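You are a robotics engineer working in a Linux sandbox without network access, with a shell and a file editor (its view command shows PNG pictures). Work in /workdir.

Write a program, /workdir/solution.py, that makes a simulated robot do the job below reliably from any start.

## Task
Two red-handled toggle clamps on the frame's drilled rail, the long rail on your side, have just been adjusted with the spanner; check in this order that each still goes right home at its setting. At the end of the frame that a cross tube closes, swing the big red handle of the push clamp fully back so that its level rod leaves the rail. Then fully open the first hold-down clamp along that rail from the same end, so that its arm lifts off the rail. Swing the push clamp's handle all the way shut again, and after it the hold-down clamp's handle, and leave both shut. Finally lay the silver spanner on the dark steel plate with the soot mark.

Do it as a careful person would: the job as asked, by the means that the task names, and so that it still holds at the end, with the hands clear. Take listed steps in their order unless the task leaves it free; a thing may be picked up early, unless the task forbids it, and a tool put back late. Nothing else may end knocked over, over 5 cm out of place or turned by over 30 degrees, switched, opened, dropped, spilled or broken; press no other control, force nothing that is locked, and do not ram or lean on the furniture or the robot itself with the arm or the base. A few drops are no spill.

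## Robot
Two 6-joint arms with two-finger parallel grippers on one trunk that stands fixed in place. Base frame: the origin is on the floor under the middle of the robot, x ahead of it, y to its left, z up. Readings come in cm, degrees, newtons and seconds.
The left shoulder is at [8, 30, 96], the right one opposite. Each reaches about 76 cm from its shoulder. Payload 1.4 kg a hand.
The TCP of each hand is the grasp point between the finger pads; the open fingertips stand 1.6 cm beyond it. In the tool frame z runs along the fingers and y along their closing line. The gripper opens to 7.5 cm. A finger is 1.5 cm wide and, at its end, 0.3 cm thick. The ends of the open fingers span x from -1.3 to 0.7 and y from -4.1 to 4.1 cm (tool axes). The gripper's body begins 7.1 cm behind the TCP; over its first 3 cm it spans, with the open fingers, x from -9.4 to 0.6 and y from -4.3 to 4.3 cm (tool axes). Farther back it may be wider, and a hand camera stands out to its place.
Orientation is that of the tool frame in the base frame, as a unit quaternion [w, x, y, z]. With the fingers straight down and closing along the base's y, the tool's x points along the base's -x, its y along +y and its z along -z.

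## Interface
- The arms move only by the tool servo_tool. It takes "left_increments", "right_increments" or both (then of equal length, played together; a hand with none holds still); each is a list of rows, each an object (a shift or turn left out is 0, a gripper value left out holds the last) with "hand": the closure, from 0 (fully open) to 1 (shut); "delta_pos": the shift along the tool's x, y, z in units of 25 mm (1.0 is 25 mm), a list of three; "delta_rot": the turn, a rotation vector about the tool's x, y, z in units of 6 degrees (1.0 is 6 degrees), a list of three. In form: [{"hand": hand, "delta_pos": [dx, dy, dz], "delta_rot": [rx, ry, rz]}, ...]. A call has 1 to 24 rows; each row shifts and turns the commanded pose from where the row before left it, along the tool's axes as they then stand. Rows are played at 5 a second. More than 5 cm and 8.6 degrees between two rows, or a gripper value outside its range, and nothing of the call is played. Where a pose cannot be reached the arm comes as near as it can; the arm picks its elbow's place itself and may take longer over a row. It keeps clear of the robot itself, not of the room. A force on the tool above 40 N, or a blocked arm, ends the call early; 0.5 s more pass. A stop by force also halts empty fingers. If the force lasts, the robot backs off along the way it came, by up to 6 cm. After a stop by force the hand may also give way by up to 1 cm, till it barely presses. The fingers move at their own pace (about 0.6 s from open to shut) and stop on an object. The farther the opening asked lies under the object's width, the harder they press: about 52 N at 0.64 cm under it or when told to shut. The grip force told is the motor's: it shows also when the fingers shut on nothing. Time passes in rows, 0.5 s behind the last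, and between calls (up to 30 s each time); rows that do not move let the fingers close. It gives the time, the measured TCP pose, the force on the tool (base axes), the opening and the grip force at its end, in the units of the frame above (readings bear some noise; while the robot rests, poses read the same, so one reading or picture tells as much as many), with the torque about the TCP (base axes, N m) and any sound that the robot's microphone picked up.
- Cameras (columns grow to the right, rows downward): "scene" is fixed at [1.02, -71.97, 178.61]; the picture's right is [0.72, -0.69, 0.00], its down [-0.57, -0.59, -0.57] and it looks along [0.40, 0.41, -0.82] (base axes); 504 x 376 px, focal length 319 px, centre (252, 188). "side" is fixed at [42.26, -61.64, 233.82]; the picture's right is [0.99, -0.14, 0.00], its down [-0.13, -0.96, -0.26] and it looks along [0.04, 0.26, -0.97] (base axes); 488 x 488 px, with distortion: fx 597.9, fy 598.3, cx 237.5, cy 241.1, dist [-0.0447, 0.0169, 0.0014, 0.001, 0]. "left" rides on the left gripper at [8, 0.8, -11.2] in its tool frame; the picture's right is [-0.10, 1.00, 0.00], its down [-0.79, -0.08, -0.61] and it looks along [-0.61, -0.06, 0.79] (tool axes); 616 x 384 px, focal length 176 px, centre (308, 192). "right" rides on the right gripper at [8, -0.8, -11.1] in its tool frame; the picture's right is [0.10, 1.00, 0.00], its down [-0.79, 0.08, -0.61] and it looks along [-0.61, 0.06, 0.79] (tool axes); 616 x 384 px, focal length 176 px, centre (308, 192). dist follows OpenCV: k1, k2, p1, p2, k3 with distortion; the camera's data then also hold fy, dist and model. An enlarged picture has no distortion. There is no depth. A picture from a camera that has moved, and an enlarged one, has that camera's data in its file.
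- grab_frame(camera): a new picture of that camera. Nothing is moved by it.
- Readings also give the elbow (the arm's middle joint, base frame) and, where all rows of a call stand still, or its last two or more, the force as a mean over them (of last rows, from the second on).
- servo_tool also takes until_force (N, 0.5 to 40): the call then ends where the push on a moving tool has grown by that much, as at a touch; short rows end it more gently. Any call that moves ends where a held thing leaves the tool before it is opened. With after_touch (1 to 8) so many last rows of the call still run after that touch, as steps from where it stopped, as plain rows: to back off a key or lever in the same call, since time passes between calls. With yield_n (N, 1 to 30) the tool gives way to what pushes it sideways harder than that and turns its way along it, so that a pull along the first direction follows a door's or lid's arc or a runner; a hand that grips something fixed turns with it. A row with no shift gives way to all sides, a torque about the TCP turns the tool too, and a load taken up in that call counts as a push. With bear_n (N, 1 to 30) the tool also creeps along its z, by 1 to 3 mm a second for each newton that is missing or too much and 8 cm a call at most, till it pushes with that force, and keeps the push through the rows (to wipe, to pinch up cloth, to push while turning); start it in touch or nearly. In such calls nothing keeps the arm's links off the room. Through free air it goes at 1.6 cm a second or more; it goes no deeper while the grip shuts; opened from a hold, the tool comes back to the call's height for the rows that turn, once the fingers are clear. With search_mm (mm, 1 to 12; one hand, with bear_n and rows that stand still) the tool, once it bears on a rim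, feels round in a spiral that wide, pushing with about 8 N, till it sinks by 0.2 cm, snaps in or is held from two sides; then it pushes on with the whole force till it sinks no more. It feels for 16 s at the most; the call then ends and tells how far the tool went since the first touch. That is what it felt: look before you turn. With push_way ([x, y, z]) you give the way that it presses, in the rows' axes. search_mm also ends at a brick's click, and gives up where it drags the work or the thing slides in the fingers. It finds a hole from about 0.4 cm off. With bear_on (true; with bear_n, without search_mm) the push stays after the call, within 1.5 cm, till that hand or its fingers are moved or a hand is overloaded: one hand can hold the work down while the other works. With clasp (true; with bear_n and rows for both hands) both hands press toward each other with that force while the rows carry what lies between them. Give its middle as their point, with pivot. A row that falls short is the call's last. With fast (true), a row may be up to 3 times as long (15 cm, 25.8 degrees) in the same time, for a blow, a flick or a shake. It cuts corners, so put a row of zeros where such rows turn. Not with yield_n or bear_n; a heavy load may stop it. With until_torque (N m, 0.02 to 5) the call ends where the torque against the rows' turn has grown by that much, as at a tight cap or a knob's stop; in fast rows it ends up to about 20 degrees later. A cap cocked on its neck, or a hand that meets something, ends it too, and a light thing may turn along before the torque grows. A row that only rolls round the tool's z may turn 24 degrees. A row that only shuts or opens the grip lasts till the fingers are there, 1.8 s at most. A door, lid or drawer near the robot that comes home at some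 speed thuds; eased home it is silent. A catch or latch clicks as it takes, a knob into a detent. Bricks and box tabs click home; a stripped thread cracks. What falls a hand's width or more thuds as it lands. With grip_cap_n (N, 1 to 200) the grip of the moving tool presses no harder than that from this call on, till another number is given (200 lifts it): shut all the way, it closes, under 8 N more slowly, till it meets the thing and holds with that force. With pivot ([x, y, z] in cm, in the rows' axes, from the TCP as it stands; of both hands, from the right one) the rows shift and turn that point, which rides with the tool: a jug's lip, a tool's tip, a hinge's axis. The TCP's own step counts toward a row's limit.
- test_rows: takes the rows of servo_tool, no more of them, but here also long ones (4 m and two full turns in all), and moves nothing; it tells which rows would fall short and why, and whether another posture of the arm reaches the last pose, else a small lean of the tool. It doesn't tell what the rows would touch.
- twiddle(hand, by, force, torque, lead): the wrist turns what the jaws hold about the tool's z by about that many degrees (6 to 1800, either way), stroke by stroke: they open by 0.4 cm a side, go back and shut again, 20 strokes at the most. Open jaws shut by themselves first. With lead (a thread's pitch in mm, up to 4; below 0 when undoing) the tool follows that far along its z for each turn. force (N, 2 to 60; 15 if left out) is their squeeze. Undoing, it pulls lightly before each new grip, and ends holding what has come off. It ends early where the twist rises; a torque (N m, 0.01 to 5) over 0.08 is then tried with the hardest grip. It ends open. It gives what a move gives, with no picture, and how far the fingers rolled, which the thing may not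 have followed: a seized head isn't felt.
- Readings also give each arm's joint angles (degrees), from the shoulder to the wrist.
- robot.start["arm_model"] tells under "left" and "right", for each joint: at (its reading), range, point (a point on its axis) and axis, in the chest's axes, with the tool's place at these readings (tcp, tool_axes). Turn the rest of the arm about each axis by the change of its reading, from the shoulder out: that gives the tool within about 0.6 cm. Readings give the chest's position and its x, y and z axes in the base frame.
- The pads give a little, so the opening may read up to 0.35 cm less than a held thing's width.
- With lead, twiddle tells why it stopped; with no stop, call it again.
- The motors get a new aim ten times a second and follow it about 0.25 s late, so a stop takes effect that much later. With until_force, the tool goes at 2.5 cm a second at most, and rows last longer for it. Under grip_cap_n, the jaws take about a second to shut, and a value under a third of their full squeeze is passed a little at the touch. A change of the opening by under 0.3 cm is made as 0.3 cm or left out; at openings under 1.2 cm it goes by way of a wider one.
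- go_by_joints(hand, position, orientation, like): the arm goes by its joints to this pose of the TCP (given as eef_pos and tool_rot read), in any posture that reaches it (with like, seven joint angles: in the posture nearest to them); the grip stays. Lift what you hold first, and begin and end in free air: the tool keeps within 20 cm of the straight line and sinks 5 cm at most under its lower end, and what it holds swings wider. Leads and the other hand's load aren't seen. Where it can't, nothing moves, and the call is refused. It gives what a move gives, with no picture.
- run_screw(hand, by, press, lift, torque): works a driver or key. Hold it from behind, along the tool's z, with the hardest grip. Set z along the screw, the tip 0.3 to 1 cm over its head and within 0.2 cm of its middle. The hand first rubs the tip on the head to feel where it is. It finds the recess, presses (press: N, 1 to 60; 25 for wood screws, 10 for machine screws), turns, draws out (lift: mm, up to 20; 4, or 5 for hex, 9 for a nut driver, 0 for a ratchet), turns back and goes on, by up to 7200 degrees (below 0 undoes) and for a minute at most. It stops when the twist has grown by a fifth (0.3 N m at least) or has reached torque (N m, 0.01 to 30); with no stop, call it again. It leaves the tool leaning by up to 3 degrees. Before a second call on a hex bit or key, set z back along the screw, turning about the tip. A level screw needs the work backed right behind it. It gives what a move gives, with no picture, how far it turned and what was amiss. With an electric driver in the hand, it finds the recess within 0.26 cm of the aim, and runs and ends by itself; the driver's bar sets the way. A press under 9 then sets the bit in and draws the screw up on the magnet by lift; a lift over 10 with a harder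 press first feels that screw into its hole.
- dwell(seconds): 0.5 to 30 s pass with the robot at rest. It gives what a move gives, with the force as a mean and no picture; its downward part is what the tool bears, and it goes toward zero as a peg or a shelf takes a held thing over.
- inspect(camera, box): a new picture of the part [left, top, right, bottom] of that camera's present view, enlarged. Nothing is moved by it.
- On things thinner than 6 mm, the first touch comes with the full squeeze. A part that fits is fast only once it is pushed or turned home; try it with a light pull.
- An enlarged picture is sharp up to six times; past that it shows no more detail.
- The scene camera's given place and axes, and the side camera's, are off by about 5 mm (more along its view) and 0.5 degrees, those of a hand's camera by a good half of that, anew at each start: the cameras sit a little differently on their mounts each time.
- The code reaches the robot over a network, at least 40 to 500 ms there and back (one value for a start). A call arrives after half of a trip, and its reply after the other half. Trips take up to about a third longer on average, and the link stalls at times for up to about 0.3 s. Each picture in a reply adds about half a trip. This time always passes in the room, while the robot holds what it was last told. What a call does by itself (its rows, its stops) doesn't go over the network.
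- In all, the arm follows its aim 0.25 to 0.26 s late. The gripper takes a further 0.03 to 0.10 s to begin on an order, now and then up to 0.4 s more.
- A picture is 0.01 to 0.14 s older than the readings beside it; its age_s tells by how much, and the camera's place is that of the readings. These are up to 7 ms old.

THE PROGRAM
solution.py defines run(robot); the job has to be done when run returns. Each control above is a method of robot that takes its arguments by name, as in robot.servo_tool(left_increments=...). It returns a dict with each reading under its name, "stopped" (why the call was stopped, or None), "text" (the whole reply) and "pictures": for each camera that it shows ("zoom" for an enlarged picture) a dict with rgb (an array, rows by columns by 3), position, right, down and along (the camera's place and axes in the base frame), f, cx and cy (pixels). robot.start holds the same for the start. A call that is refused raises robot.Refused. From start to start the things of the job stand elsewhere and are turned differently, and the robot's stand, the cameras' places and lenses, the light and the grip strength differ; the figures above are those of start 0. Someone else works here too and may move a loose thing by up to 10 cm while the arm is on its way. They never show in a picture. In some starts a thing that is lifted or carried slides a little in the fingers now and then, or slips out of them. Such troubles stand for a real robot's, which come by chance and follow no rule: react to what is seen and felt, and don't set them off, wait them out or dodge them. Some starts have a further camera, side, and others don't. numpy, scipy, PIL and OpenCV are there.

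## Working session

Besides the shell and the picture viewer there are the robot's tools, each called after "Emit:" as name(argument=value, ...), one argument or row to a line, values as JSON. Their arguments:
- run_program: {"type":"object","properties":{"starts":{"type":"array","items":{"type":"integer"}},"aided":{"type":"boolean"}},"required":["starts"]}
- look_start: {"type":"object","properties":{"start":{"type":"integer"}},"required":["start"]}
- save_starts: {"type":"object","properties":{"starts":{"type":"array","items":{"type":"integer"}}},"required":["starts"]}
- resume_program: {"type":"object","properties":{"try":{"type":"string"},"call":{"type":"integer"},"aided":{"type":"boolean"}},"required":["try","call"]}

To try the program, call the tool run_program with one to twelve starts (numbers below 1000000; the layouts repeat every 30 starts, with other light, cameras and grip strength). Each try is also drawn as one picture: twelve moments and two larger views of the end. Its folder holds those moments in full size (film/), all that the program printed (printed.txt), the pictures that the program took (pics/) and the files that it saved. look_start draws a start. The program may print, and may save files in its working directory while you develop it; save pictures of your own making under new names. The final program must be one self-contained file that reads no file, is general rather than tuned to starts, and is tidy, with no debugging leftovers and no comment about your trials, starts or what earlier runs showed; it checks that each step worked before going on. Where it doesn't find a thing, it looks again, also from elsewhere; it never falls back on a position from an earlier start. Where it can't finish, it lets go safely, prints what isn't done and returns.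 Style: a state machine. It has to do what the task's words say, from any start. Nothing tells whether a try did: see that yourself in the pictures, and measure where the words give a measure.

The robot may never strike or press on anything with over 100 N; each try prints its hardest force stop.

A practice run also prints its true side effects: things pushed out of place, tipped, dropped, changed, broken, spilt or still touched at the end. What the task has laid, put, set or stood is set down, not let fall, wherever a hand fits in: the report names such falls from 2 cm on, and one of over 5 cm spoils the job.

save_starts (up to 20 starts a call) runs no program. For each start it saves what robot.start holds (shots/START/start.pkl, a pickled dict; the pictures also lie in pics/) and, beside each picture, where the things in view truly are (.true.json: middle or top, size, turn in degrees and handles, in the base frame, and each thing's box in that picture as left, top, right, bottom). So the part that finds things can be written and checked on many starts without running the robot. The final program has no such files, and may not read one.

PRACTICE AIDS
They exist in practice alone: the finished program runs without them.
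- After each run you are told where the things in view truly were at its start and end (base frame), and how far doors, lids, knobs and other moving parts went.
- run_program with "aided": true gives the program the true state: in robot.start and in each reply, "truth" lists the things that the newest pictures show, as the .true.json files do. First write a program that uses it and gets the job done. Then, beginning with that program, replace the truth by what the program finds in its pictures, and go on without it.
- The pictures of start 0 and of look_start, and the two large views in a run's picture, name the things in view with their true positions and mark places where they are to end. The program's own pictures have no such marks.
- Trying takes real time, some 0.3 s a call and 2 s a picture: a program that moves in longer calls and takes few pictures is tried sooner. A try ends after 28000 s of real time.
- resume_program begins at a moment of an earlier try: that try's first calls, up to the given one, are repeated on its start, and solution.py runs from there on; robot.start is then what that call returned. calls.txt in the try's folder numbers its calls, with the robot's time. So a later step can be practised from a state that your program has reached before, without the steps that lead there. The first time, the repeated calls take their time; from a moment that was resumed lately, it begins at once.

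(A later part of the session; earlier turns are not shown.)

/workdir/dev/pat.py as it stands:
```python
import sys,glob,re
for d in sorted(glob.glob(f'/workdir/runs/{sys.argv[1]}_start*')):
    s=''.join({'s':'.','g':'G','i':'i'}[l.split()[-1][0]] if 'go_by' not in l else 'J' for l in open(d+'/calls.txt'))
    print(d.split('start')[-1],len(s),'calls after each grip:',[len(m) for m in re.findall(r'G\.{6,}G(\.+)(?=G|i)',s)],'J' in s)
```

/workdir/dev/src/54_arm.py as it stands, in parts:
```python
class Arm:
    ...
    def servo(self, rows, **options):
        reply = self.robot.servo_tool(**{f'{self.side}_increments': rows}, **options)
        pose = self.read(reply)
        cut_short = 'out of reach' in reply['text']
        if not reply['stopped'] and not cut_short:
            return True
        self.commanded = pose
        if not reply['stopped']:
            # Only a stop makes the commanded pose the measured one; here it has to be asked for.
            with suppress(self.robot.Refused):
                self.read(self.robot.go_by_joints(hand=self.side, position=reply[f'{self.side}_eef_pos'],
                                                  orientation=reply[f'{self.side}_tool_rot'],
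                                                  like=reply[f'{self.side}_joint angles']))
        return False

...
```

Emit:
run_program(
  starts=[210000,213022,216021,219005,222025,225007,228011,231029,234003,237013],
)

```text
start 210000: the program ran to its end; ended at 460 s after 264 calls; force stops 0; side effects: none; picture: runs/038_start210000/film.png
truly, at the start (base frame, cm): near push clamp middle [65.7, -32.6, 95.4], turned to -0.0 degrees (shut 0.0, open 115.0); drilled rail near clamp middle [66.3, -4.6, 96.2], turned to -0.0 degrees (shut 0.0, open 62.0); spanner middle [22.7, -53.3, 76.4], turned 79.0 degrees; wide test plate middle [67.5, -46.3, 76.2], turned -32.0 degrees; far push clamp middle [65.7, 19.8, 95.4], turned to -0.0 degrees (shut 0.0, open 115.0); near push clamp plunger middle [68.4, -32.6, 91.2], slid to 0.04 (shut 0.0, open 3.0); far push clamp plunger middle [68.4, 19.8, 91.2], slid to 0.04 (shut 0.0, open 3.0); drilled rail far clamp middle [66.3, 45.6, 96.2], turned to -0.0 degrees (shut 0.0, open 62.0); tape measure middle [13.0, -53.0, 79.3], turned 30.0 degrees; drilled steel rail middle [76.6, 40.5, 91.0], turned 0.0 degrees; drilled rail far clamp bar middle [75.4, 45.6, 96.7], turned to 0.0 degrees (shut 0.0, open 90.0); anti-spatter spray trigger middle [4.9, -53.0, 94.0], turned to -0.0 degrees (shut 0.0, open 20.0); rubber mallet middle [32.0, -71.0, 78.9], turned 0.0 degrees; degreaser spray trigger middle [13.1, -63.5, 94.0], turned to -0.0 degrees (shut 0.0, open 20.0); drilled rail near clamp bar middle [75.1, -4.6, 96.2], turned to 0.0 degrees (shut 0.0, open 90.0)
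truly, at the end (base frame, cm): near push clamp middle [65.7, -32.6, 95.4], turned to -0.0 degrees (shut 0.0, open 115.0); drilled rail near clamp middle [66.3, -4.6, 96.2], turned to -0.0 degrees (shut 0.0, open 62.0); spanner middle [66.8, -46.9, 76.7], turned 147.0 degrees; wide test plate middle [67.5, -46.3, 76.2], turned -32.0 degrees; degreaser spray trigger middle [13.1, -63.5, 94.0], turned to -0.0 degrees (shut 0.0, open 20.0); anti-spatter spray trigger middle [4.9, -53.0, 94.0], turned to -0.0 degrees (shut 0.0, open 20.0); degreaser spray middle [10.0, -63.5, 87.2], turned -180.0 degrees; tape measure middle [13.0, -53.0, 79.3], turned 30.0 degrees; anti-spatter spray middle [2.0, -54.0, 87.2], turned -160.0 degrees; drilled rail far clamp middle [66.3, 45.6, 96.2], turned to -0.0 degrees (shut 0.0, open 62.0); rubber mallet middle [32.0, -71.0, 78.9], turned 0.0 degrees
truly, parts that move: near push clamp turns from 0 (shut) to 115 (open) degrees: -0 at the start, -0 to 115 on the way, -0 at the end; drilled rail near clamp turns from 0 (shut) to 62 (open) degrees: -0 at the start, -0 to 62 on the way, -0 at the end; far push clamp turns from 0 (shut) to 115 (open) degrees: -0 at the start, -0 to -0 on the way, -0 at the end; near push clamp plunger slides from 0 (shut) to 30 (open) mm: 0.4 at the start, 0.4 to 30 on the way, 0.4 at the end; far push clamp plunger slides from 0 (shut) to 30 (open) mm: 0.4 at the start, 0.4 to 0.4 on the way, 0.4 at the end; drilled rail far clamp turns from 0 (shut) to 62 (open) degrees: -0 at the start, -0 to -0 on the way, -0 at the end; drilled rail far clamp bar turns from 0 (shut) to 90 (open) degrees: 0 at the start, 0 to 0 on the way, 0 at the end; anti-spatter spray trigger turns from 0 (shut) to 20 (open) degrees: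 -0 at the start, -0 to -0 on the way, -0 at the end
Both clamps were opened fully and are shut again; the spanner lies on the plate.

start 213022: the program ran to its end; ended at 390 s after 247 calls; force stops 0; side effects: none; picture: runs/038_start213022/film.png
truly, at the start (base frame, cm): near push clamp middle [60.7, -27.6, 95.4], turned to -0.0 degrees (shut 0.0, open 115.0); drilled rail near clamp middle [61.3, 0.4, 96.2], turned to -0.0 degrees (shut 0.0, open 62.0); spanner middle [22.1, -47.8, 76.5], turned -131.0 degrees; wide test plate middle [63.1, -50.7, 76.2], turned -10.0 degrees; far push clamp middle [60.7, 24.8, 95.4], turned to -0.0 degrees (shut 0.0, open 115.0); near push clamp plunger middle [63.4, -27.6, 91.2], slid to 0.04 (shut 0.0, open 3.0); far push clamp plunger middle [63.4, 24.8, 91.2], slid to 0.04 (shut 0.0, open 3.0); drilled rail far clamp middle [61.3, 50.6, 96.2], turned to -0.0 degrees (shut 0.0, open 62.0); drilled steel rail middle [71.6, 45.5, 91.0], turned 0.0 degrees; rubber mallet middle [27.0, -66.0, 78.9], turned 0.0 degrees; drilled rail far clamp bar middle [70.4, 50.6, 96.7], turned to 0.0 degrees (shut 0.0, open 90.0); tape measure middle [8.0, -48.0, 79.3], turned 30.0 degrees; long flat bar middle [54.0, -66.0, 76.3], turned -3.0 degrees; degreaser spray trigger middle [8.1, -58.5, 94.0], turned to -0.0 degrees (shut 0.0, open 20.0); drilled rail near clamp bar middle [70.1, 0.4, 96.2], turned to 0.0 degrees (shut 0.0, open 90.0); end tube clamp bar middle [83.0, -25.0, 96.2], turned to 0.0 degrees (shut 0.0, open 90.0)
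truly, at the end (base frame, cm): near push clamp middle [60.7, -27.6, 95.4], turned to -0.0 degrees (shut 0.0, open 115.0); drilled rail near clamp middle [61.3, 0.4, 96.2], turned to -0.0 degrees (shut 0.0, open 62.0); spanner middle [63.4, -50.9, 76.7], turned -19.0 degrees; wide test plate middle [63.1, -50.7, 76.2], turned -10.0 degrees; drilled rail far clamp middle [61.3, 50.6, 96.2], turned to -0.0 degrees (shut 0.0, open 62.0); near push clamp plunger middle [63.4, -27.6, 91.2], slid to 0.04 (shut 0.0, open 3.0); degreaser spray trigger middle [8.1, -58.5, 94.0], turned to -0.0 degrees (shut 0.0, open 20.0); anti-spatter spray trigger middle [-0.1, -48.0, 94.0], turned to -0.0 degrees (shut 0.0, open 20.0); far push clamp middle [60.7, 24.8, 95.4], turned to -0.0 degrees (shut 0.0, open 115.0); tape measure middle [8.0, -48.0, 79.3], turned 30.0 degrees
truly, parts that move: near push clamp turns from 0 (shut) to 115 (open) degrees: -0 at the start, -0 to 115 on the way, -0 at the end; drilled rail near clamp turns from 0 (shut) to 62 (open) degrees: -0 at the start, -0 to 62 on the way, -0 at the end; far push clamp turns from 0 (shut) to 115 (open) degrees: -0 at the start, -0 to -0 on the way, -0 at the end; near push clamp plunger slides from 0 (shut) to 30 (open) mm: 0.4 at the start, 0.4 to 30 on the way, 0.4 at the end; far push clamp plunger slides from 0 (shut) to 30 (open) mm: 0.4 at the start, 0.4 to 0.4 on the way, 0.4 at the end; drilled rail far clamp turns from 0 (shut) to 62 (open) degrees: -0 at the start, -0 to -0 on the way, -0 at the end; drilled rail far clamp bar turns from 0 (shut) to 90 (open) degrees: 0 at the start, 0 to 0 on the way, 0 at the end; degreaser spray trigger turns from 0 (shut) to 20 (open) degrees: -0 at the start, -0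 to -0 on the way, -0 at the end
Both clamps were opened fully and are shut again; the spanner lies on the plate.

start 216021: the program ran to its end; ended at 492 s after 318 calls; force stops 0; side effects: plate wide was pushed out of place; picture: runs/038_start216021/film.png
truly, at the start (base frame, cm): near push clamp middle [69.5, 9.3, 95.4], turned to -0.0 degrees (shut 0.0, open 115.0); drilled rail near clamp middle [50.1, 29.5, 96.2], turned to -0.0 degrees (shut 0.0, open 62.0); spanner middle [53.9, -34.8, 76.3], turned -14.0 degrees; wide test plate middle [73.3, -19.9, 76.2], turned 127.0 degrees; tape measure middle [46.7, -42.4, 79.3], turned 75.0 degrees; far push clamp middle [32.4, 46.3, 95.4], turned to -0.0 degrees (shut 0.0, open 115.0); anti-spatter spray trigger middle [40.9, -48.1, 94.0], turned to -0.0 degrees (shut 0.0, open 20.0); far push clamp plunger middle [34.4, 48.2, 91.2], slid to 0.04 (shut 0.0, open 3.0); anti-spatter spray middle [39.6, -50.9, 87.2], turned -115.0 degrees; degreaser spray trigger middle [54.1, -49.8, 94.0], turned to -0.0 degrees (shut 0.0, open 20.0); degreaser spray middle [52.0, -52.0, 87.2], turned -135.0 degrees; drilled rail near clamp bar middle [56.4, 35.7, 96.2], turned to 0.0 degrees (shut 0.0, open 90.0); plain cross tube middle [48.6, 62.5, 91.0], turned 45.0 degrees; drilled steel rail middle [25.5, 68.7, 91.0], turned 45.0 degrees; drilled rail far clamp middle [14.6, 65.0, 96.2], turned to -0.0 degrees (shut 0.0, open 62.0); rubber mallet middle [72.8, -41.7, 78.9], turned 45.0 degrees
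truly, at the end (base frame, cm): near push clamp middle [69.5, 9.3, 95.4], turned to -0.0 degrees (shut 0.0, open 115.0); drilled rail near clamp middle [50.1, 29.5, 96.2], turned to -0.0 degrees (shut 0.0, open 62.0); spanner middle [75.2, -15.3, 76.7], turned 1.0 degrees; wide test plate middle [76.2, -15.3, 76.2], turned 161.0 degrees; far push clamp middle [32.4, 46.3, 95.4], turned to -0.0 degrees (shut 0.0, open 115.0); far push clamp plunger middle [34.4, 48.2, 91.2], slid to 0.04 (shut 0.0, open 3.0); anti-spatter spray trigger middle [40.9, -48.1, 94.0], turned to -0.0 degrees (shut 0.0, open 20.0); drilled rail far clamp middle [14.6, 65.0, 96.2], turned to -0.0 degrees (shut 0.0, open 62.0); drilled rail near clamp bar middle [56.4, 35.7, 96.2], turned to 0.0 degrees (shut 0.0, open 90.0); drilled rail far clamp bar middle [21.0, 71.4, 96.7], turned to 0.0 degrees (shut 0.0, open 90.0); drilled steel rail middle [25.5, 68.7, 91.0], turned 45.0 degrees; plain cross tube middle [48.6, 62.5, 91.0], turned 45.0 degrees; degreaser spray trigger middle [54.1, -49.8, 94.0], turned to -0.0 degrees (shut 0.0, open 20.0); anti-spatter spray middle [39.6, -50.9, 87.2], turned -115.0 degrees; tape measure middle [46.7, -42.4, 79.3], turned 75.0 degrees; degreaser spray middle [52.0, -52.0, 87.2], turned -135.0 degrees
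truly, parts that move: near push clamp turns from 0 (shut) to 115 (open) degrees: -0 at the start, -0 to 115 on the way, -0 at the end; drilled rail near clamp turns from 0 (shut) to 62 (open) degrees: -0 at the start, -0 to 62 on the way, -0 at the end; far push clamp turns from 0 (shut) to 115 (open) degrees: -0 at the start, -0 to -0 on the way, -0 at the end; anti-spatter spray trigger turns from 0 (shut) to 20 (open) degrees: -0 at the start, -0 to -0 on the way, -0 at the end; far push clamp plunger slides from 0 (shut) to 30 (open) mm: 0.4 at the start, 0.4 to 0.4 on the way, 0.4 at the end; degreaser spray trigger turns from 0 (shut) to 20 (open) degrees: -0 at the start, -0 to -0 on the way, -0 at the end; drilled rail near clamp bar turns from 0 (shut) to 90 (open) degrees: 0 at the start, -0.1 to 90 on the way, 0 at the end; drilled rail far clamp turns from 0 (shut) to 62 (open) degrees: -0 at the start, -0 to -0 on the way, -0 at the end
Both clamps were opened fully and are shut again; the spanner lies on the plate.

start 219005: the program ran to its end; ended at 473 s after 279 calls; force stops 0; side effects: none; picture: runs/038_start219005/film.png
truly, at the start (base frame, cm): near push clamp middle [62.4, 9.3, 95.4], turned to -0.0 degrees (shut 0.0, open 115.0); drilled rail near clamp middle [43.0, 29.5, 96.2], turned to -0.0 degrees (shut 0.0, open 62.0); spanner middle [58.3, -22.3, 76.5], turned -119.0 degrees; wide test plate middle [75.0, -8.8, 76.2], turned 138.0 degrees; tape measure middle [39.6, -42.4, 79.3], turned 75.0 degrees; drilled rail near clamp bar middle [49.3, 35.7, 96.2], turned to 0.0 degrees (shut 0.0, open 90.0); anti-spatter spray trigger middle [33.8, -48.1, 94.0], turned to -0.0 degrees (shut 0.0, open 20.0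); degreaser spray trigger middle [47.1, -49.8, 94.0], turned to -0.0 degrees (shut 0.0, open 20.0); anti-spatter spray middle [32.5, -50.9, 87.2], turned -115.0 degrees; degreaser spray middle [44.9, -52.0, 87.2], turned -135.0 degrees; near push clamp plunger middle [64.3, 11.2, 91.2], slid to 0.04 (shut 0.0, open 3.0); far push clamp middle [25.4, 46.3, 95.4], turned to -0.0 degrees (shut 0.0, open 115.0); far push clamp plunger middle [27.3, 48.2, 91.2], slid to 0.04 (shut 0.0, open 3.0); end tube clamp middle [70.1, 33.1, 96.2], turned to -0.0 degrees (shut 0.0, open 62.0); rubber mallet middle [65.8, -41.7, 78.9], turned 45.0 degrees; shop rag middle [53.0, -63.9, 76.3], its own corners [[53.5, -74.7, 76.3], [63.3, -63.6, 76.3], [52.5, -53.6, 76.6], [42.7, -64.6, 76.3]], 100% lying open
truly, at the end (base frame, cm): near push clamp middle [62.4, 9.3, 95.4], turned to -0.0 degrees (shut 0.0, open 115.0); drilled rail near clamp middle [43.0, 29.5, 96.2], turned to -0.0 degrees (shut 0.0, open 62.0); spanner middle [73.8, -9.1, 76.7], turned -170.0 degrees; wide test plate middle [75.0, -8.8, 76.2], turned 138.0 degrees; far push clamp middle [25.4, 46.3, 95.4], turned to -0.0 degrees (shut 0.0, open 115.0); anti-spatter spray trigger middle [33.8, -48.1, 94.0], turned to -0.0 degrees (shut 0.0, open 20.0); far push clamp plunger middle [27.3, 48.2, 91.2], slid to 0.04 (shut 0.0, open 3.0); degreaser spray trigger middle [47.1, -49.8, 94.0], turned to -0.0 degrees (shut 0.0, open 20.0); drilled rail near clamp bar middle [49.3, 35.7, 96.2], turned to 0.0 degrees (shut 0.0, open 90.0); cross tube clamp bar middle [40.2, 64.2, 96.2], turned to 0.0 degrees (shut 0.0, open 90.0); plain cross tube middle [41.6, 62.5, 91.0], turned 45.0 degrees; cross tube clamp middle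 [33.9, 70.4, 96.2], turned to -0.0 degrees (shut 0.0, open 62.0); anti-spatter spray middle [32.5, -50.9, 87.2], turned -115.0 degrees; drilled rail far clamp middle [7.5, 65.0, 96.2], turned to -0.0 degrees (shut 0.0, open 62.0); degreaser spray middle [44.9, -52.0, 87.2], turned -135.0 degrees; drilled steel rail middle [18.4, 68.7, 91.0], turned 45.0 degrees
truly, parts that move: near push clamp turns from 0 (shut) to 115 (open) degrees: -0 at the start, -0 to 115 on the way, -0 at the end; drilled rail near clamp turns from 0 (shut) to 62 (open) degrees: -0 at the start, -0 to 62 on the way, -0 at the end; drilled rail near clamp bar turns from 0 (shut) to 90 (open) degrees: 0 at the start, -0.1 to 90 on the way, 0 at the end; anti-spatter spray trigger turns from 0 (shut) to 20 (open) degrees: -0 at the start, -0 to -0 on the way, -0 at the end; degreaser spray trigger turns from 0 (shut) to 20 (open) degrees: -0 at the start, -0 to -0 on the way, -0 at the end; near push clamp plunger slides from 0 (shut) to 30 (open) mm: 0.4 at the start, 0.4 to 30 on the way, 0.4 at the end; far push clamp turns from 0 (shut) to 115 (open) degrees: -0 at the start, -0 to -0 on the way, -0 at the end; far push clamp plunger slides from 0 (shut) to 30 (open) mm: 0.4 at the start, 0.4 to 0.4 on the way, 0.4 at the end
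Both clamps were opened fully and are shut again; the spanner lies on the plate.

start 222025: the program ran to its end; ended at 432 s after 257 calls; force stops 0; side effects: none; picture: runs/038_start222025/film.png
truly, at the start (base frame, cm): near push clamp middle [55.7, -22.6, 95.4], turned to -0.0 degrees (shut 0.0, open 115.0); drilled rail near clamp middle [56.3, 5.4, 96.2], turned to -0.0 degrees (shut 0.0, open 62.0); spanner middle [19.0, -42.7, 76.5], turned 122.0 degrees; wide test plate middle [39.2, -46.1, 76.2], turned 36.0 degrees; tape measure middle [2.5, -45.5, 79.3], turned -6.0 degrees; degreaser spray trigger middle [3.1, -53.5, 94.0], turned to -0.0 degrees (shut 0.0, open 20.0); rubber mallet middle [22.0, -61.0, 78.9], turned 0.0 degrees; far push clamp middle [55.7, 29.8, 95.4], turned to -0.0 degrees (shut 0.0, open 115.0); anti-spatter spray trigger middle [-4.9, -45.7, 94.0], turned to -0.0 degrees (shut 0.0, open 20.0); degreaser spray middle [0.0, -53.5, 87.2], turned 180.0 degrees; far push clamp plunger middle [58.4, 29.8, 91.2], slid to 0.04 (shut 0.0, open 3.0); near push clamp plunger middle [58.4, -22.6, 91.2], slid to 0.04 (shut 0.0, open 3.0); anti-spatter spray middle [-8.0, -45.6, 87.2], turned 178.0 degrees; long flat bar middle [49.0, -61.0, 76.3], turned -3.0 degrees; paint marker middle [23.0, -71.0, 76.9], turned 10.0 degrees; drilled rail far clamp middle [56.3, 55.6, 96.2], turned to -0.0 degrees (shut 0.0, open 62.0)
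truly, at the end (base frame, cm): near push clamp middle [55.7, -22.6, 95.4], turned to -0.0 degrees (shut 0.0, open 115.0); drilled rail near clamp middle [56.3, 5.4, 96.2], turned to -0.0 degrees (shut 0.0, open 62.0); spanner middle [38.9, -46.0, 76.7], turned -154.0 degrees; wide test plate middle [39.2, -46.0, 76.2], turned 37.0 degrees; drilled rail far clamp middle [56.3, 55.6, 96.2], turned to -0.0 degrees (shut 0.0, open 62.0); far push clamp middle [55.7, 29.8, 95.4], turned to -0.0 degrees (shut 0.0, open 115.0); near push clamp plunger middle [58.4, -22.6, 91.2], slid to 0.04 (shut 0.0, open 3.0); far push clamp plunger middle [58.4, 29.8, 91.2], slid to 0.04 (shut 0.0, open 3.0); drilled rail far clamp bar middle [65.4, 55.6, 96.7], turned to 0.0 degrees (shut 0.0, open 90.0); degreaser spray trigger middle [3.1, -53.5, 94.0], turned to -0.0 degrees (shut 0.0, open 20.0); drilled steel rail middle [66.6, 50.6, 91.0], turned 0.0 degrees
truly, parts that move: near push clamp turns from 0 (shut) to 115 (open) degrees: -0 at the start, -0 to 115 on the way, -0 at the end; drilled rail near clamp turns from 0 (shut) to 62 (open) degrees: -0 at the start, -0 to 62 on the way, -0 at the end; degreaser spray trigger turns from 0 (shut) to 20 (open) degrees: -0 at the start, -0 to -0 on the way, -0 at the end; far push clamp turns from 0 (shut) to 115 (open) degrees: -0 at the start, -0 to -0 on the way, -0 at the end; anti-spatter spray trigger turns from 0 (shut) to 20 (open) degrees: -0 at the start, -0 to -0 on the way, -0 at the end; far push clamp plunger slides from 0 (shut) to 30 (open) mm: 0.4 at the start, 0.4 to 0.4 on the way, 0.4 at the end; near push clamp plunger slides from 0 (shut) to 30 (open) mm: 0.4 at the start, 0.4 to 30 on the way, 0.4 at the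 end; drilled rail far clamp turns from 0 (shut) to 62 (open) degrees: -0 at the start, -0 to -0 on the way, -0 at the end
Both clamps were opened fully and are shut again; the spanner lies on the plate.

start 225007: the program ran to its end; ended at 408 s after 262 calls; force stops 0; side effects: none; picture: runs/038_start225007/film.png
truly, at the start (base frame, cm): near push clamp middle [55.7, -27.6, 95.4], turned to -0.0 degrees (shut 0.0, open 115.0); drilled rail near clamp middle [56.3, 0.4, 96.2], turned to -0.0 degrees (shut 0.0, open 62.0); spanner middle [31.6, -47.7, 76.3], turned -110.0 degrees; wide test plate middle [59.3, -44.3, 76.2], turned 97.0 degrees; far push clamp middle [55.7, 24.8, 95.4], turned to -0.0 degrees (shut 0.0, open 115.0); near push clamp plunger middle [58.4, -27.6, 91.2], slid to 0.04 (shut 0.0, open 3.0); far push clamp plunger middle [58.4, 24.8, 91.2], slid to 0.04 (shut 0.0, open 3.0); drilled rail far clamp middle [56.3, 50.6, 96.2], turned to -0.0 degrees (shut 0.0, open 62.0); drilled steel rail middle [66.6, 45.5, 91.0], turned 0.0 degrees; drilled rail far clamp bar middle [65.4, 50.6, 96.7], turned to 0.0 degrees (shut 0.0, open 90.0); rubber mallet middle [22.0, -66.0, 78.9], turned 0.0 degrees; long flat bar middle [49.0, -66.0, 76.3], turned -3.0 degrees; plain cross tube middle [78.6, 24.8, 91.0], turned 0.0 degrees; end tube clamp bar middle [78.0, -25.0, 96.2], turned to 0.0 degrees (shut 0.0, open 90.0); drilled rail near clamp bar middle [65.1, 0.4, 96.2], turned to 0.0 degrees (shut 0.0, open 90.0); end tube clamp middle [78.0, -16.2, 96.2], turned to -0.0 degrees (shut 0.0, open 62.0)
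truly, at the end (base frame, cm): near push clamp middle [55.7, -27.6, 95.4], turned to -0.0 degrees (shut 0.0, open 115.0); drilled rail near clamp middle [56.3, 0.4, 96.2], turned to -0.0 degrees (shut 0.0, open 62.0); spanner middle [59.3, -44.9, 76.7], turned -43.0 degrees; wide test plate middle [59.3, -44.3, 76.2], turned 97.0 degrees; drilled rail far clamp middle [56.3, 50.6, 96.2], turned to -0.0 degrees (shut 0.0, open 62.0); near push clamp plunger middle [58.4, -27.6, 91.2], slid to 0.04 (shut 0.0, open 3.0); far push clamp middle [55.7, 24.8, 95.4], turned to -0.0 degrees (shut 0.0, open 115.0); drilled rail far clamp bar middle [65.4, 50.6, 96.7], turned to 0.0 degrees (shut 0.0, open 90.0); far push clamp plunger middle [58.4, 24.8, 91.2], slid to 0.04 (shut 0.0, open 3.0); drilled steel rail middle [66.6, 45.6, 91.0], turned 0.0 degrees
truly, parts that move: near push clamp turns from 0 (shut) to 115 (open) degrees: -0 at the start, -0 to 115 on the way, -0 at the end; drilled rail near clamp turns from 0 (shut) to 62 (open) degrees: -0 at the start, -0 to 62 on the way, -0 at the end; far push clamp turns from 0 (shut) to 115 (open) degrees: -0 at the start, -0 to -0 on the way, -0 at the end; near push clamp plunger slides from 0 (shut) to 30 (open) mm: 0.4 at the start, 0.4 to 30 on the way, 0.4 at the end; far push clamp plunger slides from 0 (shut) to 30 (open) mm: 0.4 at the start, 0.4 to 0.4 on the way, 0.4 at the end; drilled rail far clamp turns from 0 (shut) to 62 (open) degrees: -0 at the start, -0 to -0 on the way, -0 at the end; drilled rail far clamp bar turns from 0 (shut) to 90 (open) degrees: 0 at the start, 0 to 0 on the way, 0 at the end; end tube clamp bar turns from 0 (shut) to 90 (open) degrees: 0 at the start, 0 to 0 on the way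, 0 at the end
Both clamps were opened fully and are shut again; the spanner lies on the plate.

start 228011: the program ran to its end; ended at 390 s after 257 calls; force stops 0; side effects: none; picture: runs/038_start228011/film.png
truly, at the start (base frame, cm): near push clamp middle [55.7, -32.6, 95.4], turned to -0.0 degrees (shut 0.0, open 115.0); drilled rail near clamp middle [56.3, -4.6, 96.2], turned to -0.0 degrees (shut 0.0, open 62.0); spanner middle [18.2, -52.5, 76.5], turned -138.0 degrees; wide test plate middle [56.4, -59.8, 76.2], turned 7.0 degrees; rubber mallet middle [22.0, -71.0, 78.9], turned 0.0 degrees; far push clamp middle [55.7, 19.8, 95.4], turned to -0.0 degrees (shut 0.0, open 115.0); tape measure middle [3.0, -53.0, 79.3], turned 30.0 degrees; degreaser spray middle [0.0, -63.5, 87.2], turned -180.0 degrees; far push clamp plunger middle [58.4, 19.8, 91.2], slid to 0.04 (shut 0.0, open 3.0); paint marker middle [23.0, -81.0, 76.9], turned 10.0 degrees; drilled rail far clamp middle [56.3, 45.6, 96.2], turned to -0.0 degrees (shut 0.0, open 62.0); anti-spatter spray trigger middle [-5.1, -53.0, 94.0], turned to -0.0 degrees (shut 0.0, open 20.0); square tube stub middle [36.5, -82.0, 80.0], turned 12.0 degrees; drilled steel rail middle [66.6, 40.5, 91.0], turned 0.0 degrees; anti-spatter spray middle [-8.0, -54.0, 87.2], turned -160.0 degrees; shop rag middle [-2.8, -77.7, 76.3], its own corners [[-10.0, -85.7, 76.3], [4.8, -84.8, 76.3], [4.2, -70.1, 76.6], [-10.5, -70.9, 76.3]], 100% lying open
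truly, at the end (base frame, cm): near push clamp middle [55.7, -32.6, 95.4], turned to -0.0 degrees (shut 0.0, open 115.0); drilled rail near clamp middle [56.3, -4.6, 96.2], turned to -0.0 degrees (shut 0.0, open 62.0); spanner middle [56.4, -60.4, 76.9], turned -25.0 degrees; wide test plate middle [56.4, -59.8, 76.2], turned 7.0 degrees; drilled rail far clamp middle [56.3, 45.6, 96.2], turned to -0.0 degrees (shut 0.0, open 62.0); near push clamp plunger middle [58.4, -32.6, 91.2], slid to 0.04 (shut 0.0, open 3.0); drilled rail far clamp bar middle [65.4, 45.6, 96.7], turned to 0.0 degrees (shut 0.0, open 90.0); far push clamp middle [55.7, 19.8, 95.4], turned to -0.0 degrees (shut 0.0, open 115.0); drilled steel rail middle [66.6, 40.6, 91.0], turned 0.0 degrees; far push clamp plunger middle [58.4, 19.8, 91.2], slid to 0.04 (shut 0.0, open 3.0)
truly, parts that move: near push clamp turns from 0 (shut) to 115 (open) degrees: -0 at the start, -0 to 115 on the way, -0 at the end; drilled rail near clamp turns from 0 (shut) to 62 (open) degrees: -0 at the start, -0 to 62 on the way, -0 at the end; far push clamp turns from 0 (shut) to 115 (open) degrees: -0 at the start, -0 to -0 on the way, -0 at the end; far push clamp plunger slides from 0 (shut) to 30 (open) mm: 0.4 at the start, 0.4 to 0.4 on the way, 0.4 at the end; drilled rail far clamp turns from 0 (shut) to 62 (open) degrees: -0 at the start, -0 to -0 on the way, -0 at the end; anti-spatter spray trigger turns from 0 (shut) to 20 (open) degrees: -0 at the start, -0 to -0 on the way, -0 at the end; drilled rail far clamp bar turns from 0 (shut) to 90 (open) degrees: 0 at the start, 0 to 0 on the way, 0 at the end; cross tube clamp turns from 0 (shut) to 62 (open) degrees: -0 at the start, -0 to -0 on the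 way, -0 at the end
Both clamps were opened fully and are shut again; the spanner lies on the plate.

start 231029: the program ran to its end; ended at 529 s after 303 calls; force stops 0; side effects: none; picture: runs/038_start231029/film.png
truly, at the start (base frame, cm): near push clamp middle [65.7, -32.6, 95.4], turned to -0.0 degrees (shut 0.0, open 115.0); drilled rail near clamp middle [66.3, -4.6, 96.2], turned to -0.0 degrees (shut 0.0, open 62.0); spanner middle [29.6, -55.3, 76.5], turned -148.0 degrees; wide test plate middle [67.1, -50.0, 76.2], turned 109.0 degrees; far push clamp middle [65.7, 19.8, 95.4], turned to -0.0 degrees (shut 0.0, open 115.0); near push clamp plunger middle [68.4, -32.6, 91.2], slid to 0.04 (shut 0.0, open 3.0); far push clamp plunger middle [68.4, 19.8, 91.2], slid to 0.04 (shut 0.0, open 3.0); drilled rail far clamp middle [66.3, 45.6, 96.2], turned to -0.0 degrees (shut 0.0, open 62.0); tape measure middle [13.0, -53.0, 79.3], turned 30.0 degrees; drilled steel rail middle [76.6, 40.5, 91.0], turned 0.0 degrees; drilled rail far clamp bar middle [75.4, 45.6, 96.7], turned to 0.0 degrees (shut 0.0, open 90.0); anti-spatter spray trigger middle [4.9, -53.0, 94.0], turned to -0.0 degrees (shut 0.0, open 20.0); rubber mallet middle [32.0, -71.0, 78.9], turned 0.0 degrees; degreaser spray trigger middle [13.1, -63.5, 94.0], turned to -0.0 degrees (shut 0.0, open 20.0); drilled rail near clamp bar middle [75.1, -4.6, 96.2], turned to 0.0 degrees (shut 0.0, open 90.0)
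truly, at the end (base frame, cm): near push clamp middle [65.7, -32.6, 95.4], turned to -0.0 degrees (shut 0.0, open 115.0); drilled rail near clamp middle [66.3, -4.6, 96.2], turned to -0.0 degrees (shut 0.0, open 62.0); spanner middle [66.6, -49.9, 76.9], turned 139.0 degrees; wide test plate middle [67.1, -50.0, 76.2], turned 109.0 degrees; anti-spatter spray trigger middle [4.9, -53.0, 94.0], turned to -0.0 degrees (shut 0.0, open 20.0); degreaser spray trigger middle [13.1, -63.5, 94.0], turned to -0.0 degrees (shut 0.0, open 20.0); anti-spatter spray middle [2.0, -54.0, 87.2], turned -160.0 degrees; degreaser spray middle [10.0, -63.5, 87.2], turned -180.0 degrees; tape measure middle [13.0, -53.0, 79.3], turned 30.0 degrees; drilled rail far clamp middle [66.3, 45.6, 96.2], turned to -0.0 degrees (shut 0.0, open 62.0); shop rag middle [7.2, -77.7, 76.3], its own corners [[0.0, -85.7, 76.3], [14.8, -84.8, 76.3], [14.2, -70.1, 76.6], [-0.5, -70.9, 76.3]], 100% lying open
truly, parts that move: near push clamp turns from 0 (shut) to 115 (open) degrees: -0 at the start, -0 to 115 on the way, -0 at the end; drilled rail near clamp turns from 0 (shut) to 62 (open) degrees: -0 at the start, -0 to 62 on the way, -0 at the end; far push clamp turns from 0 (shut) to 115 (open) degrees: -0 at the start, -0 to -0 on the way, -0 at the end; near push clamp plunger slides from 0 (shut) to 30 (open) mm: 0.4 at the start, 0.4 to 30 on the way, 0.4 at the end; far push clamp plunger slides from 0 (shut) to 30 (open) mm: 0.4 at the start, 0.4 to 0.4 on the way, 0.4 at the end; drilled rail far clamp turns from 0 (shut) to 62 (open) degrees: -0 at the start, -0 to -0 on the way, -0 at the end; drilled rail far clamp bar turns from 0 (shut) to 90 (open) degrees: 0 at the start, 0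 to 0 on the way, 0 at the end; anti-spatter spray trigger turns from 0 (shut) to 20 (open) degrees: -0 at the start, -0 to -0 on the way, -0 at the end
Both clamps were opened fully and are shut again; the spanner lies on the plate.

start 234003: the program ran to its end; ended at 407 s after 257 calls; force stops 0; side effects: none; picture: runs/038_start234003/film.png
truly, at the start (base frame, cm): near push clamp middle [60.7, -27.6, 95.4], turned to -0.0 degrees (shut 0.0, open 115.0); drilled rail near clamp middle [61.3, 0.4, 96.2], turned to -0.0 degrees (shut 0.0, open 62.0); spanner middle [29.8, -47.8, 76.3], turned -66.0 degrees; wide test plate middle [57.6, -52.6, 76.2], turned -91.0 degrees; far push clamp middle [60.7, 24.8, 95.4], turned to -0.0 degrees (shut 0.0, open 115.0); near push clamp plunger middle [63.4, -27.6, 91.2], slid to 0.04 (shut 0.0, open 3.0); far push clamp plunger middle [63.4, 24.8, 91.2], slid to 0.04 (shut 0.0, open 3.0); drilled rail far clamp middle [61.3, 50.6, 96.2], turned to -0.0 degrees (shut 0.0, open 62.0); drilled steel rail middle [71.6, 45.5, 91.0], turned 0.0 degrees; tape measure middle [8.0, -48.0, 79.3], turned 30.0 degrees; drilled rail far clamp bar middle [70.4, 50.6, 96.7], turned to 0.0 degrees (shut 0.0, open 90.0); rubber mallet middle [27.0, -66.0, 78.9], turned 0.0 degrees; long flat bar middle [54.0, -66.0, 76.3], turned -3.0 degrees; degreaser spray trigger middle [8.1, -58.5, 94.0], turned to -0.0 degrees (shut 0.0, open 20.0); drilled rail near clamp bar middle [70.1, 0.4, 96.2], turned to 0.0 degrees (shut 0.0, open 90.0); anti-spatter spray trigger middle [-0.1, -48.0, 94.0], turned to -0.0 degrees (shut 0.0, open 20.0)
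truly, at the end (base frame, cm): near push clamp middle [60.7, -27.6, 95.4], turned to -0.0 degrees (shut 0.0, open 115.0); drilled rail near clamp middle [61.3, 0.4, 96.2], turned to -0.0 degrees (shut 0.0, open 62.0); spanner middle [57.6, -52.6, 76.7], turned -70.0 degrees; wide test plate middle [57.6, -52.6, 76.2], turned -90.0 degrees; drilled rail far clamp middle [61.3, 50.6, 96.2], turned to -0.0 degrees (shut 0.0, open 62.0); near push clamp plunger middle [63.4, -27.6, 91.2], slid to 0.04 (shut 0.0, open 3.0); far push clamp middle [60.7, 24.8, 95.4], turned to -0.0 degrees (shut 0.0, open 115.0); anti-spatter spray trigger middle [-0.1, -48.0, 94.0], turned to -0.0 degrees (shut 0.0, open 20.0); degreaser spray trigger middle [8.1, -58.5, 94.0], turned to -0.0 degrees (shut 0.0, open 20.0); drilled rail far clamp bar middle [70.4, 50.6, 96.7], turned to 0.0 degrees (shut 0.0, open 90.0); far push clamp plunger middle [63.4, 24.8, 91.2], slid to 0.04 (shut 0.0, open 3.0)
truly, parts that move: near push clamp turns from 0 (shut) to 115 (open) degrees: -0 at the start, -0 to 115 on the way, -0 at the end; drilled rail near clamp turns from 0 (shut) to 62 (open) degrees: -0 at the start, -0 to 62 on the way, -0 at the end; far push clamp turns from 0 (shut) to 115 (open) degrees: -0 at the start, -0 to -0 on the way, -0 at the end; near push clamp plunger slides from 0 (shut) to 30 (open) mm: 0.4 at the start, 0.4 to 30 on the way, 0.4 at the end; far push clamp plunger slides from 0 (shut) to 30 (open) mm: 0.4 at the start, 0.4 to 0.4 on the way, 0.4 at the end; drilled rail far clamp turns from 0 (shut) to 62 (open) degrees: -0 at the start, -0 to -0 on the way, -0 at the end; drilled rail far clamp bar turns from 0 (shut) to 90 (open) degrees: 0 at the start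, 0 to 0 on the way, 0 at the end; degreaser spray trigger turns from 0 (shut) to 20 (open) degrees: -0 at the start, -0 to -0 on the way, -0 at the end
Both clamps were opened fully and are shut again; the spanner lies on the plate.

start 237013: the program ran to its end; ended at 464 s after 252 calls; force stops 0; side effects: none; picture: runs/038_start237013/film.png
truly, at the start (base frame, cm): near push clamp middle [60.7, -27.6, 95.4], turned to -0.0 degrees (shut 0.0, open 115.0); drilled rail near clamp middle [61.3, 0.4, 96.2], turned to -0.0 degrees (shut 0.0, open 62.0); spanner middle [28.3, -44.0, 76.5], turned -15.0 degrees; wide test plate middle [55.9, -54.8, 76.2], turned 167.0 degrees; far push clamp middle [60.7, 24.8, 95.4], turned to -0.0 degrees (shut 0.0, open 115.0); near push clamp plunger middle [63.4, -27.6, 91.2], slid to 0.04 (shut 0.0, open 3.0); far push clamp plunger middle [63.4, 24.8, 91.2], slid to 0.04 (shut 0.0, open 3.0); drilled rail far clamp middle [61.3, 50.6, 96.2], turned to -0.0 degrees (shut 0.0, open 62.0); drilled steel rail middle [71.6, 45.5, 91.0], turned 0.0 degrees; rubber mallet middle [27.0, -66.0, 78.9], turned 0.0 degrees; tape measure middle [8.0, -48.0, 79.3], turned 30.0 degrees; drilled rail far clamp bar middle [70.4, 50.6, 96.7], turned to 0.0 degrees (shut 0.0, open 90.0); long flat bar middle [54.0, -66.0, 76.3], turned -3.0 degrees; degreaser spray trigger middle [8.1, -58.5, 94.0], turned to -0.0 degrees (shut 0.0, open 20.0); drilled rail near clamp bar middle [70.1, 0.4, 96.2], turned to 0.0 degrees (shut 0.0, open 90.0); anti-spatter spray trigger middle [-0.1, -48.0, 94.0], turned to -0.0 degrees (shut 0.0, open 20.0)
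truly, at the end (base frame, cm): near push clamp middle [60.7, -27.6, 95.4], turned to -0.0 degrees (shut 0.0, open 115.0); drilled rail near clamp middle [61.3, 0.4, 96.2], turned to -0.0 degrees (shut 0.0, open 62.0); spanner middle [55.5, -54.6, 76.8], turned 88.0 degrees; wide test plate middle [55.9, -54.8, 76.2], turned 167.0 degrees; drilled rail far clamp middle [61.3, 50.6, 96.2], turned to -0.0 degrees (shut 0.0, open 62.0); degreaser spray trigger middle [8.1, -58.5, 94.0], turned to -0.0 degrees (shut 0.0, open 20.0); near push clamp plunger middle [63.4, -27.6, 91.2], slid to 0.04 (shut 0.0, open 3.0); anti-spatter spray trigger middle [-0.1, -48.0, 94.0], turned to -0.0 degrees (shut 0.0, open 20.0); far push clamp middle [60.7, 24.8, 95.4], turned to -0.0 degrees (shut 0.0, open 115.0); tape measure middle [8.0, -48.0, 79.3], turned 30.0 degrees
truly, parts that move: near push clamp turns from 0 (shut) to 115 (open) degrees: -0 at the start, -0 to 115 on the way, -0 at the end; drilled rail near clamp turns from 0 (shut) to 62 (open) degrees: -0 at the start, -0 to 62 on the way, -0 at the end; far push clamp turns from 0 (shut) to 115 (open) degrees: -0 at the start, -0 to -0 on the way, -0 at the end; near push clamp plunger slides from 0 (shut) to 30 (open) mm: 0.4 at the start, 0.4 to 30 on the way, 0.4 at the end; far push clamp plunger slides from 0 (shut) to 30 (open) mm: 0.4 at the start, 0.4 to 0.4 on the way, 0.4 at the end; drilled rail far clamp turns from 0 (shut) to 62 (open) degrees: -0 at the start, -0 to -0 on the way, -0 at the end; drilled rail far clamp bar turns from 0 (shut) to 90 (open) degrees: 0 at the start, 0 to 0 on the way, 0 at the end; degreaser spray trigger turns from 0 (shut) to 20 (open) degrees: -0 at the start, -0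 to -0 on the way, -0 at the end
Both clamps were opened fully and are shut again; the spanner lies on the plate.
```

```bash
cd /workdir/dev; python3 pat.py 038; cat pf.py; tail -90 ../runs/038_start216021/calls.txt | awk '{printf "%s ", $0; if (NR%6==0) print ""}' | sed 's/servo_tool/s/g; s/  */ /g'; python3 pf.py 038_start216021 340 492
```

```text
210000 264 calls after each grip: [18] False
213022 247 calls after each grip: [17] False
216021 318 calls after each grip: [17, 14] False
219005 279 calls after each grip: [6, 17] False
222025 257 calls after each grip: [16] False
225007 262 calls after each grip: [16] False
228011 257 calls after each grip: [15] False
231029 303 calls after each grip: [14, 14] False
234003 257 calls after each grip: [18] False
237013 252 calls after each grip: [15] False
from common import *
import sys
d=f'/workdir/runs/{sys.argv[1]}'; C=[l.split() for l in open(d+'/calls.txt') if l.split()[-1] in('grab_frame','inspect')]
fs=sorted([f for f in glob.glob(d+'/pics/*.png') if '/000_' not in f],key=lambda f:int(f.split('/')[-1].split('_')[0]))
ims=[]
for c,f in zip(C,fs):
    if float(sys.argv[2])<=float(c[1])<=float(sys.argv[3]):
        im=cv2.imread(f)[...,::-1]; s=min(240/im.shape[1],160/im.shape[0]); ims.append(label(cv2.resize(im,None,fx=s,fy=s,interpolation=cv2.INTER_AREA),f'{c[0]} {float(c[1]):.0f}s'))
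save('p',tile(ims,6)); print(len(C),len(fs),len(ims))
229 357.2 s s 230 358.6 s s 231 364.3 s s 232 367.3 s s 233 367.4 s inspect 234 367.7 s inspect 
235 367.9 s inspect 236 369.7 s inspect 237 377.1 s s 238 378.0 s s 239 378.2 s grab_frame 240 378.4 s inspect 
241 379.8 s inspect 242 381.7 s inspect 243 387.6 s s 244 387.7 s grab_frame 245 387.9 s inspect 246 392.7 s s 
247 398.1 s s 248 398.3 s grab_frame 249 400.1 s s 250 401.0 s s 251 401.8 s s 252 402.6 s s 
253 403.5 s s 254 404.3 s s 255 405.2 s s 256 406.0 s s 257 406.8 s s 258 407.7 s s 
259 409.1 s s 260 409.3 s grab_frame 261 414.8 s s 262 417.2 s s 263 418.3 s s 264 419.2 s s 
265 420.1 s s 266 420.9 s s 267 421.8 s s 268 422.7 s s 269 423.5 s s 270 424.4 s s 
271 425.2 s s 272 426.1 s s 273 426.9 s s 274 427.7 s s 275 429.2 s s 276 431.1 s s 
277 435.3 s s 278 435.4 s grab_frame 279 435.6 s inspect 280 438.7 s s 281 438.8 s grab_frame 282 439.0 s inspect 
283 441.8 s s 284 445.7 s s 285 445.8 s grab_frame 286 447.6 s s 287 448.4 s s 288 449.2 s s 
289 450.1 s s 290 451.1 s s 291 451.9 s s 292 452.7 s s 293 453.6 s s 294 454.4 s s 
295 455.2 s s 296 456.9 s s 297 457.1 s grab_frame 298 462.5 s s 299 463.4 s s 300 464.3 s s 
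301 465.3 s s 302 466.2 s s 303 467.1 s s 304 468.0 s s 305 468.8 s s 306 469.6 s s 
307 470.5 s s 308 471.5 s s 309 472.9 s s 310 474.9 s s 311 479.1 s s 312 479.2 s grab_frame 
313 479.4 s inspect 314 483.2 s s 315 483.3 s grab_frame 316 483.5 s inspect 317 490.5 s s 318 492.1 s s 
64 64 24
```

View /workdir/v/p.png

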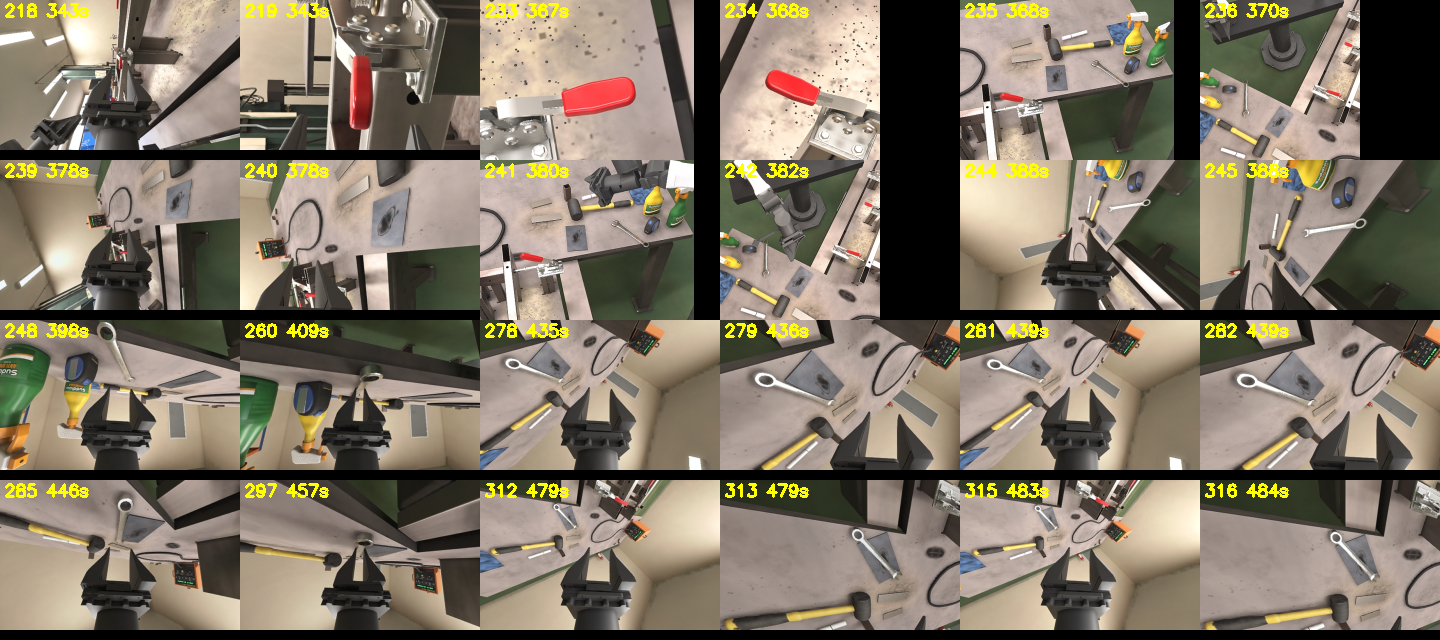

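```bash
cd /workdir/dev; cat > ../solution.py <<'E'
import sys; sys.path.insert(0,'/workdir/dev')
def run(robot):
    s=robot.start
    print({k:s[k] for k in s if k.startswith('right')}, s.get('stopped'))
    r=robot.grab_frame(camera='right'); r=robot.grab_frame(camera='scene')
    for t in r['truth']:
        if t['name'] in('spanner','wide test plate'): print(t)
    b=[t for t in r['truth'] if t['name']=='spanner'][0]['box']
    robot.inspect(camera='scene',box=[int(b[0]-25),int(b[1]-30),int(b[2]+25),int(b[3]+25)])
    raise SystemError('probe only')
E
```

```text
(no output)
```

Emit:
resume_program(
  try="038_start216021",
  call=261,
  aided=true,
)

```text
start 216021: the program crashed; ended at 415 s after 2 calls; force stops 0; side effects: spanner is still touched; picture: runs/039_start216021/film.png
truly, at the start (base frame, cm): near push clamp middle [69.5, 9.3, 95.4], turned to -0.0 degrees (shut 0.0, open 115.0); drilled rail near clamp middle [50.1, 29.5, 96.2], turned to -0.0 degrees (shut 0.0, open 62.0); spanner middle [53.9, -34.8, 76.3], turned -14.0 degrees; wide test plate middle [73.3, -19.9, 76.2], turned 127.0 degrees; tape measure middle [46.7, -42.4, 79.3], turned 75.0 degrees; far push clamp middle [32.4, 46.3, 95.4], turned to -0.0 degrees (shut 0.0, open 115.0); anti-spatter spray trigger middle [40.9, -48.1, 94.0], turned to -0.0 degrees (shut 0.0, open 20.0); far push clamp plunger middle [34.4, 48.2, 91.2], slid to 0.04 (shut 0.0, open 3.0); anti-spatter spray middle [39.6, -50.9, 87.2], turned -115.0 degrees; degreaser spray trigger middle [54.1, -49.8, 94.0], turned to -0.0 degrees (shut 0.0, open 20.0); degreaser spray middle [52.0, -52.0, 87.2], turned -135.0 degrees; drilled rail near clamp bar middle [56.4, 35.7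, 96.2], turned to 0.0 degrees (shut 0.0, open 90.0); plain cross tube middle [48.6, 62.5, 91.0], turned 45.0 degrees; drilled steel rail middle [25.5, 68.7, 91.0], turned 45.0 degrees; drilled rail far clamp middle [14.6, 65.0, 96.2], turned to -0.0 degrees (shut 0.0, open 62.0); rubber mallet middle [72.8, -41.7, 78.9], turned 45.0 degrees
truly, at the end (base frame, cm): near push clamp middle [69.5, 9.3, 95.4], turned to -0.0 degrees (shut 0.0, open 115.0); drilled rail near clamp middle [50.1, 29.5, 96.2], turned to -0.0 degrees (shut 0.0, open 62.0); spanner middle [68.6, -24.0, 78.6], turned -17.0 degrees; wide test plate middle [75.0, -17.4, 76.2], turned 145.0 degrees; far push clamp middle [32.4, 46.3, 95.4], turned to -0.0 degrees (shut 0.0, open 115.0); rubber mallet middle [72.8, -41.7, 78.9], turned 45.0 degrees; far push clamp plunger middle [34.4, 48.2, 91.2], slid to 0.04 (shut 0.0, open 3.0); tape measure middle [46.7, -42.4, 79.3], turned 75.0 degrees; long flat bar middle [91.9, -22.6, 76.3], turned 42.0 degrees; paint marker middle [80.6, -48.1, 76.9], turned 55.0 degrees; square tube stub middle [90.9, -39.2, 80.0], turned 57.0 degrees; drilled rail far clamp middle [14.6, 65.0, 96.2], turned to -0.0 degrees (shut 0.0, open 62.0); drilled rail near clamp bar middle [56.4, 35.7, 96.2], turned to 0.0 degrees (shut 0.0, open 90.0); degreaser spray trigger middle [54.1, -49.8, 94.0], turned to -0.0 degrees (shut 0.0, open 20.0); degreaser spray middle [52.0, -52.0, 87.2], turned -135.0 degrees; drilled rail far clamp bar middle [21.0, 71.4, 96.7], turned to 0.0 degrees (shut 0.0, open 90.0)
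truly, parts that move: near push clamp turns from 0 (shut) to 115 (open) degrees: -0 at the start, -0 to 115 on the way, -0 at the end; drilled rail near clamp turns from 0 (shut) to 62 (open) degrees: -0 at the start, -0 to 62 on the way, -0 at the end; far push clamp turns from 0 (shut) to 115 (open) degrees: -0 at the start, -0 to -0 on the way, -0 at the end; anti-spatter spray trigger turns from 0 (shut) to 20 (open) degrees: -0 at the start, -0 to -0 on the way, -0 at the end; far push clamp plunger slides from 0 (shut) to 30 (open) mm: 0.4 at the start, 0.4 to 0.4 on the way, 0.4 at the end; degreaser spray trigger turns from 0 (shut) to 20 (open) degrees: -0 at the start, -0 to -0 on the way, -0 at the end; drilled rail near clamp bar turns from 0 (shut) to 90 (open) degrees: 0 at the start, -0.1 to 90 on the way, 0 at the end; drilled rail far clamp turns from 0 (shut) to 62 (open) degrees: -0 at the start, -0 to -0 on the way, -0 at the end
{'right_eef_pos': [65.37, -22.48, 81.53], 'right_tool_rot': [0.379, 0.126, 0.916, -0.048], 'right_wrist_force': [-6.6, -1.7, -0.1], 'right_wrist_torque': [0.04, -0.06, -0.13], 'right_grip_width': 1.6, 'right_grasp_force': 59.7, 'right_joint angles': [10.8, 54.8, 0.0, 70.6, 12.7, 107.9, 19.5], 'right_elbow': [29.19, -25.59, 111.21], "right joints allow a turn about the tool's z of": [100.0, -140.0]} None
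{'name': 'spanner', 'centre': [68.6, -24.0, 78.6], 'size': [21.5, 3.9, 1.1], 'yaw': -17.0, 'tilt': 14, 'foot_top_z': [75.9, 81.4], 'handles': [[68.6, -24.1, 78.6]]}
{'name': 'wide test plate', 'centre': [75.0, -17.4, 76.2], 'size': [15.0, 9.0, 0.4], 'yaw': 145.0, 'tilt': 0, 'foot_top_z': [76.0, 76.4]}
Traceback (most recent call last):
  File "solution.py", line 8, in run
    b=[t for t in r['truth'] if t['name']=='spanner'][0]['box']
      ~~~~~~~~~~~~~~~~~~~~~~~~~~~~~~~~~~~~~~~~~~~~~~~~~~^^^^^^^
KeyError: 'box'
```

```bash
cd /workdir/dev; cp final_037.py ../solution.py; ls -d ../runs/039*; ls ../runs/039*/pics | tail -6
```

```text
../runs/039_start216021
302_right.json
302_right.png
303_scene.json
303_scene.png
```

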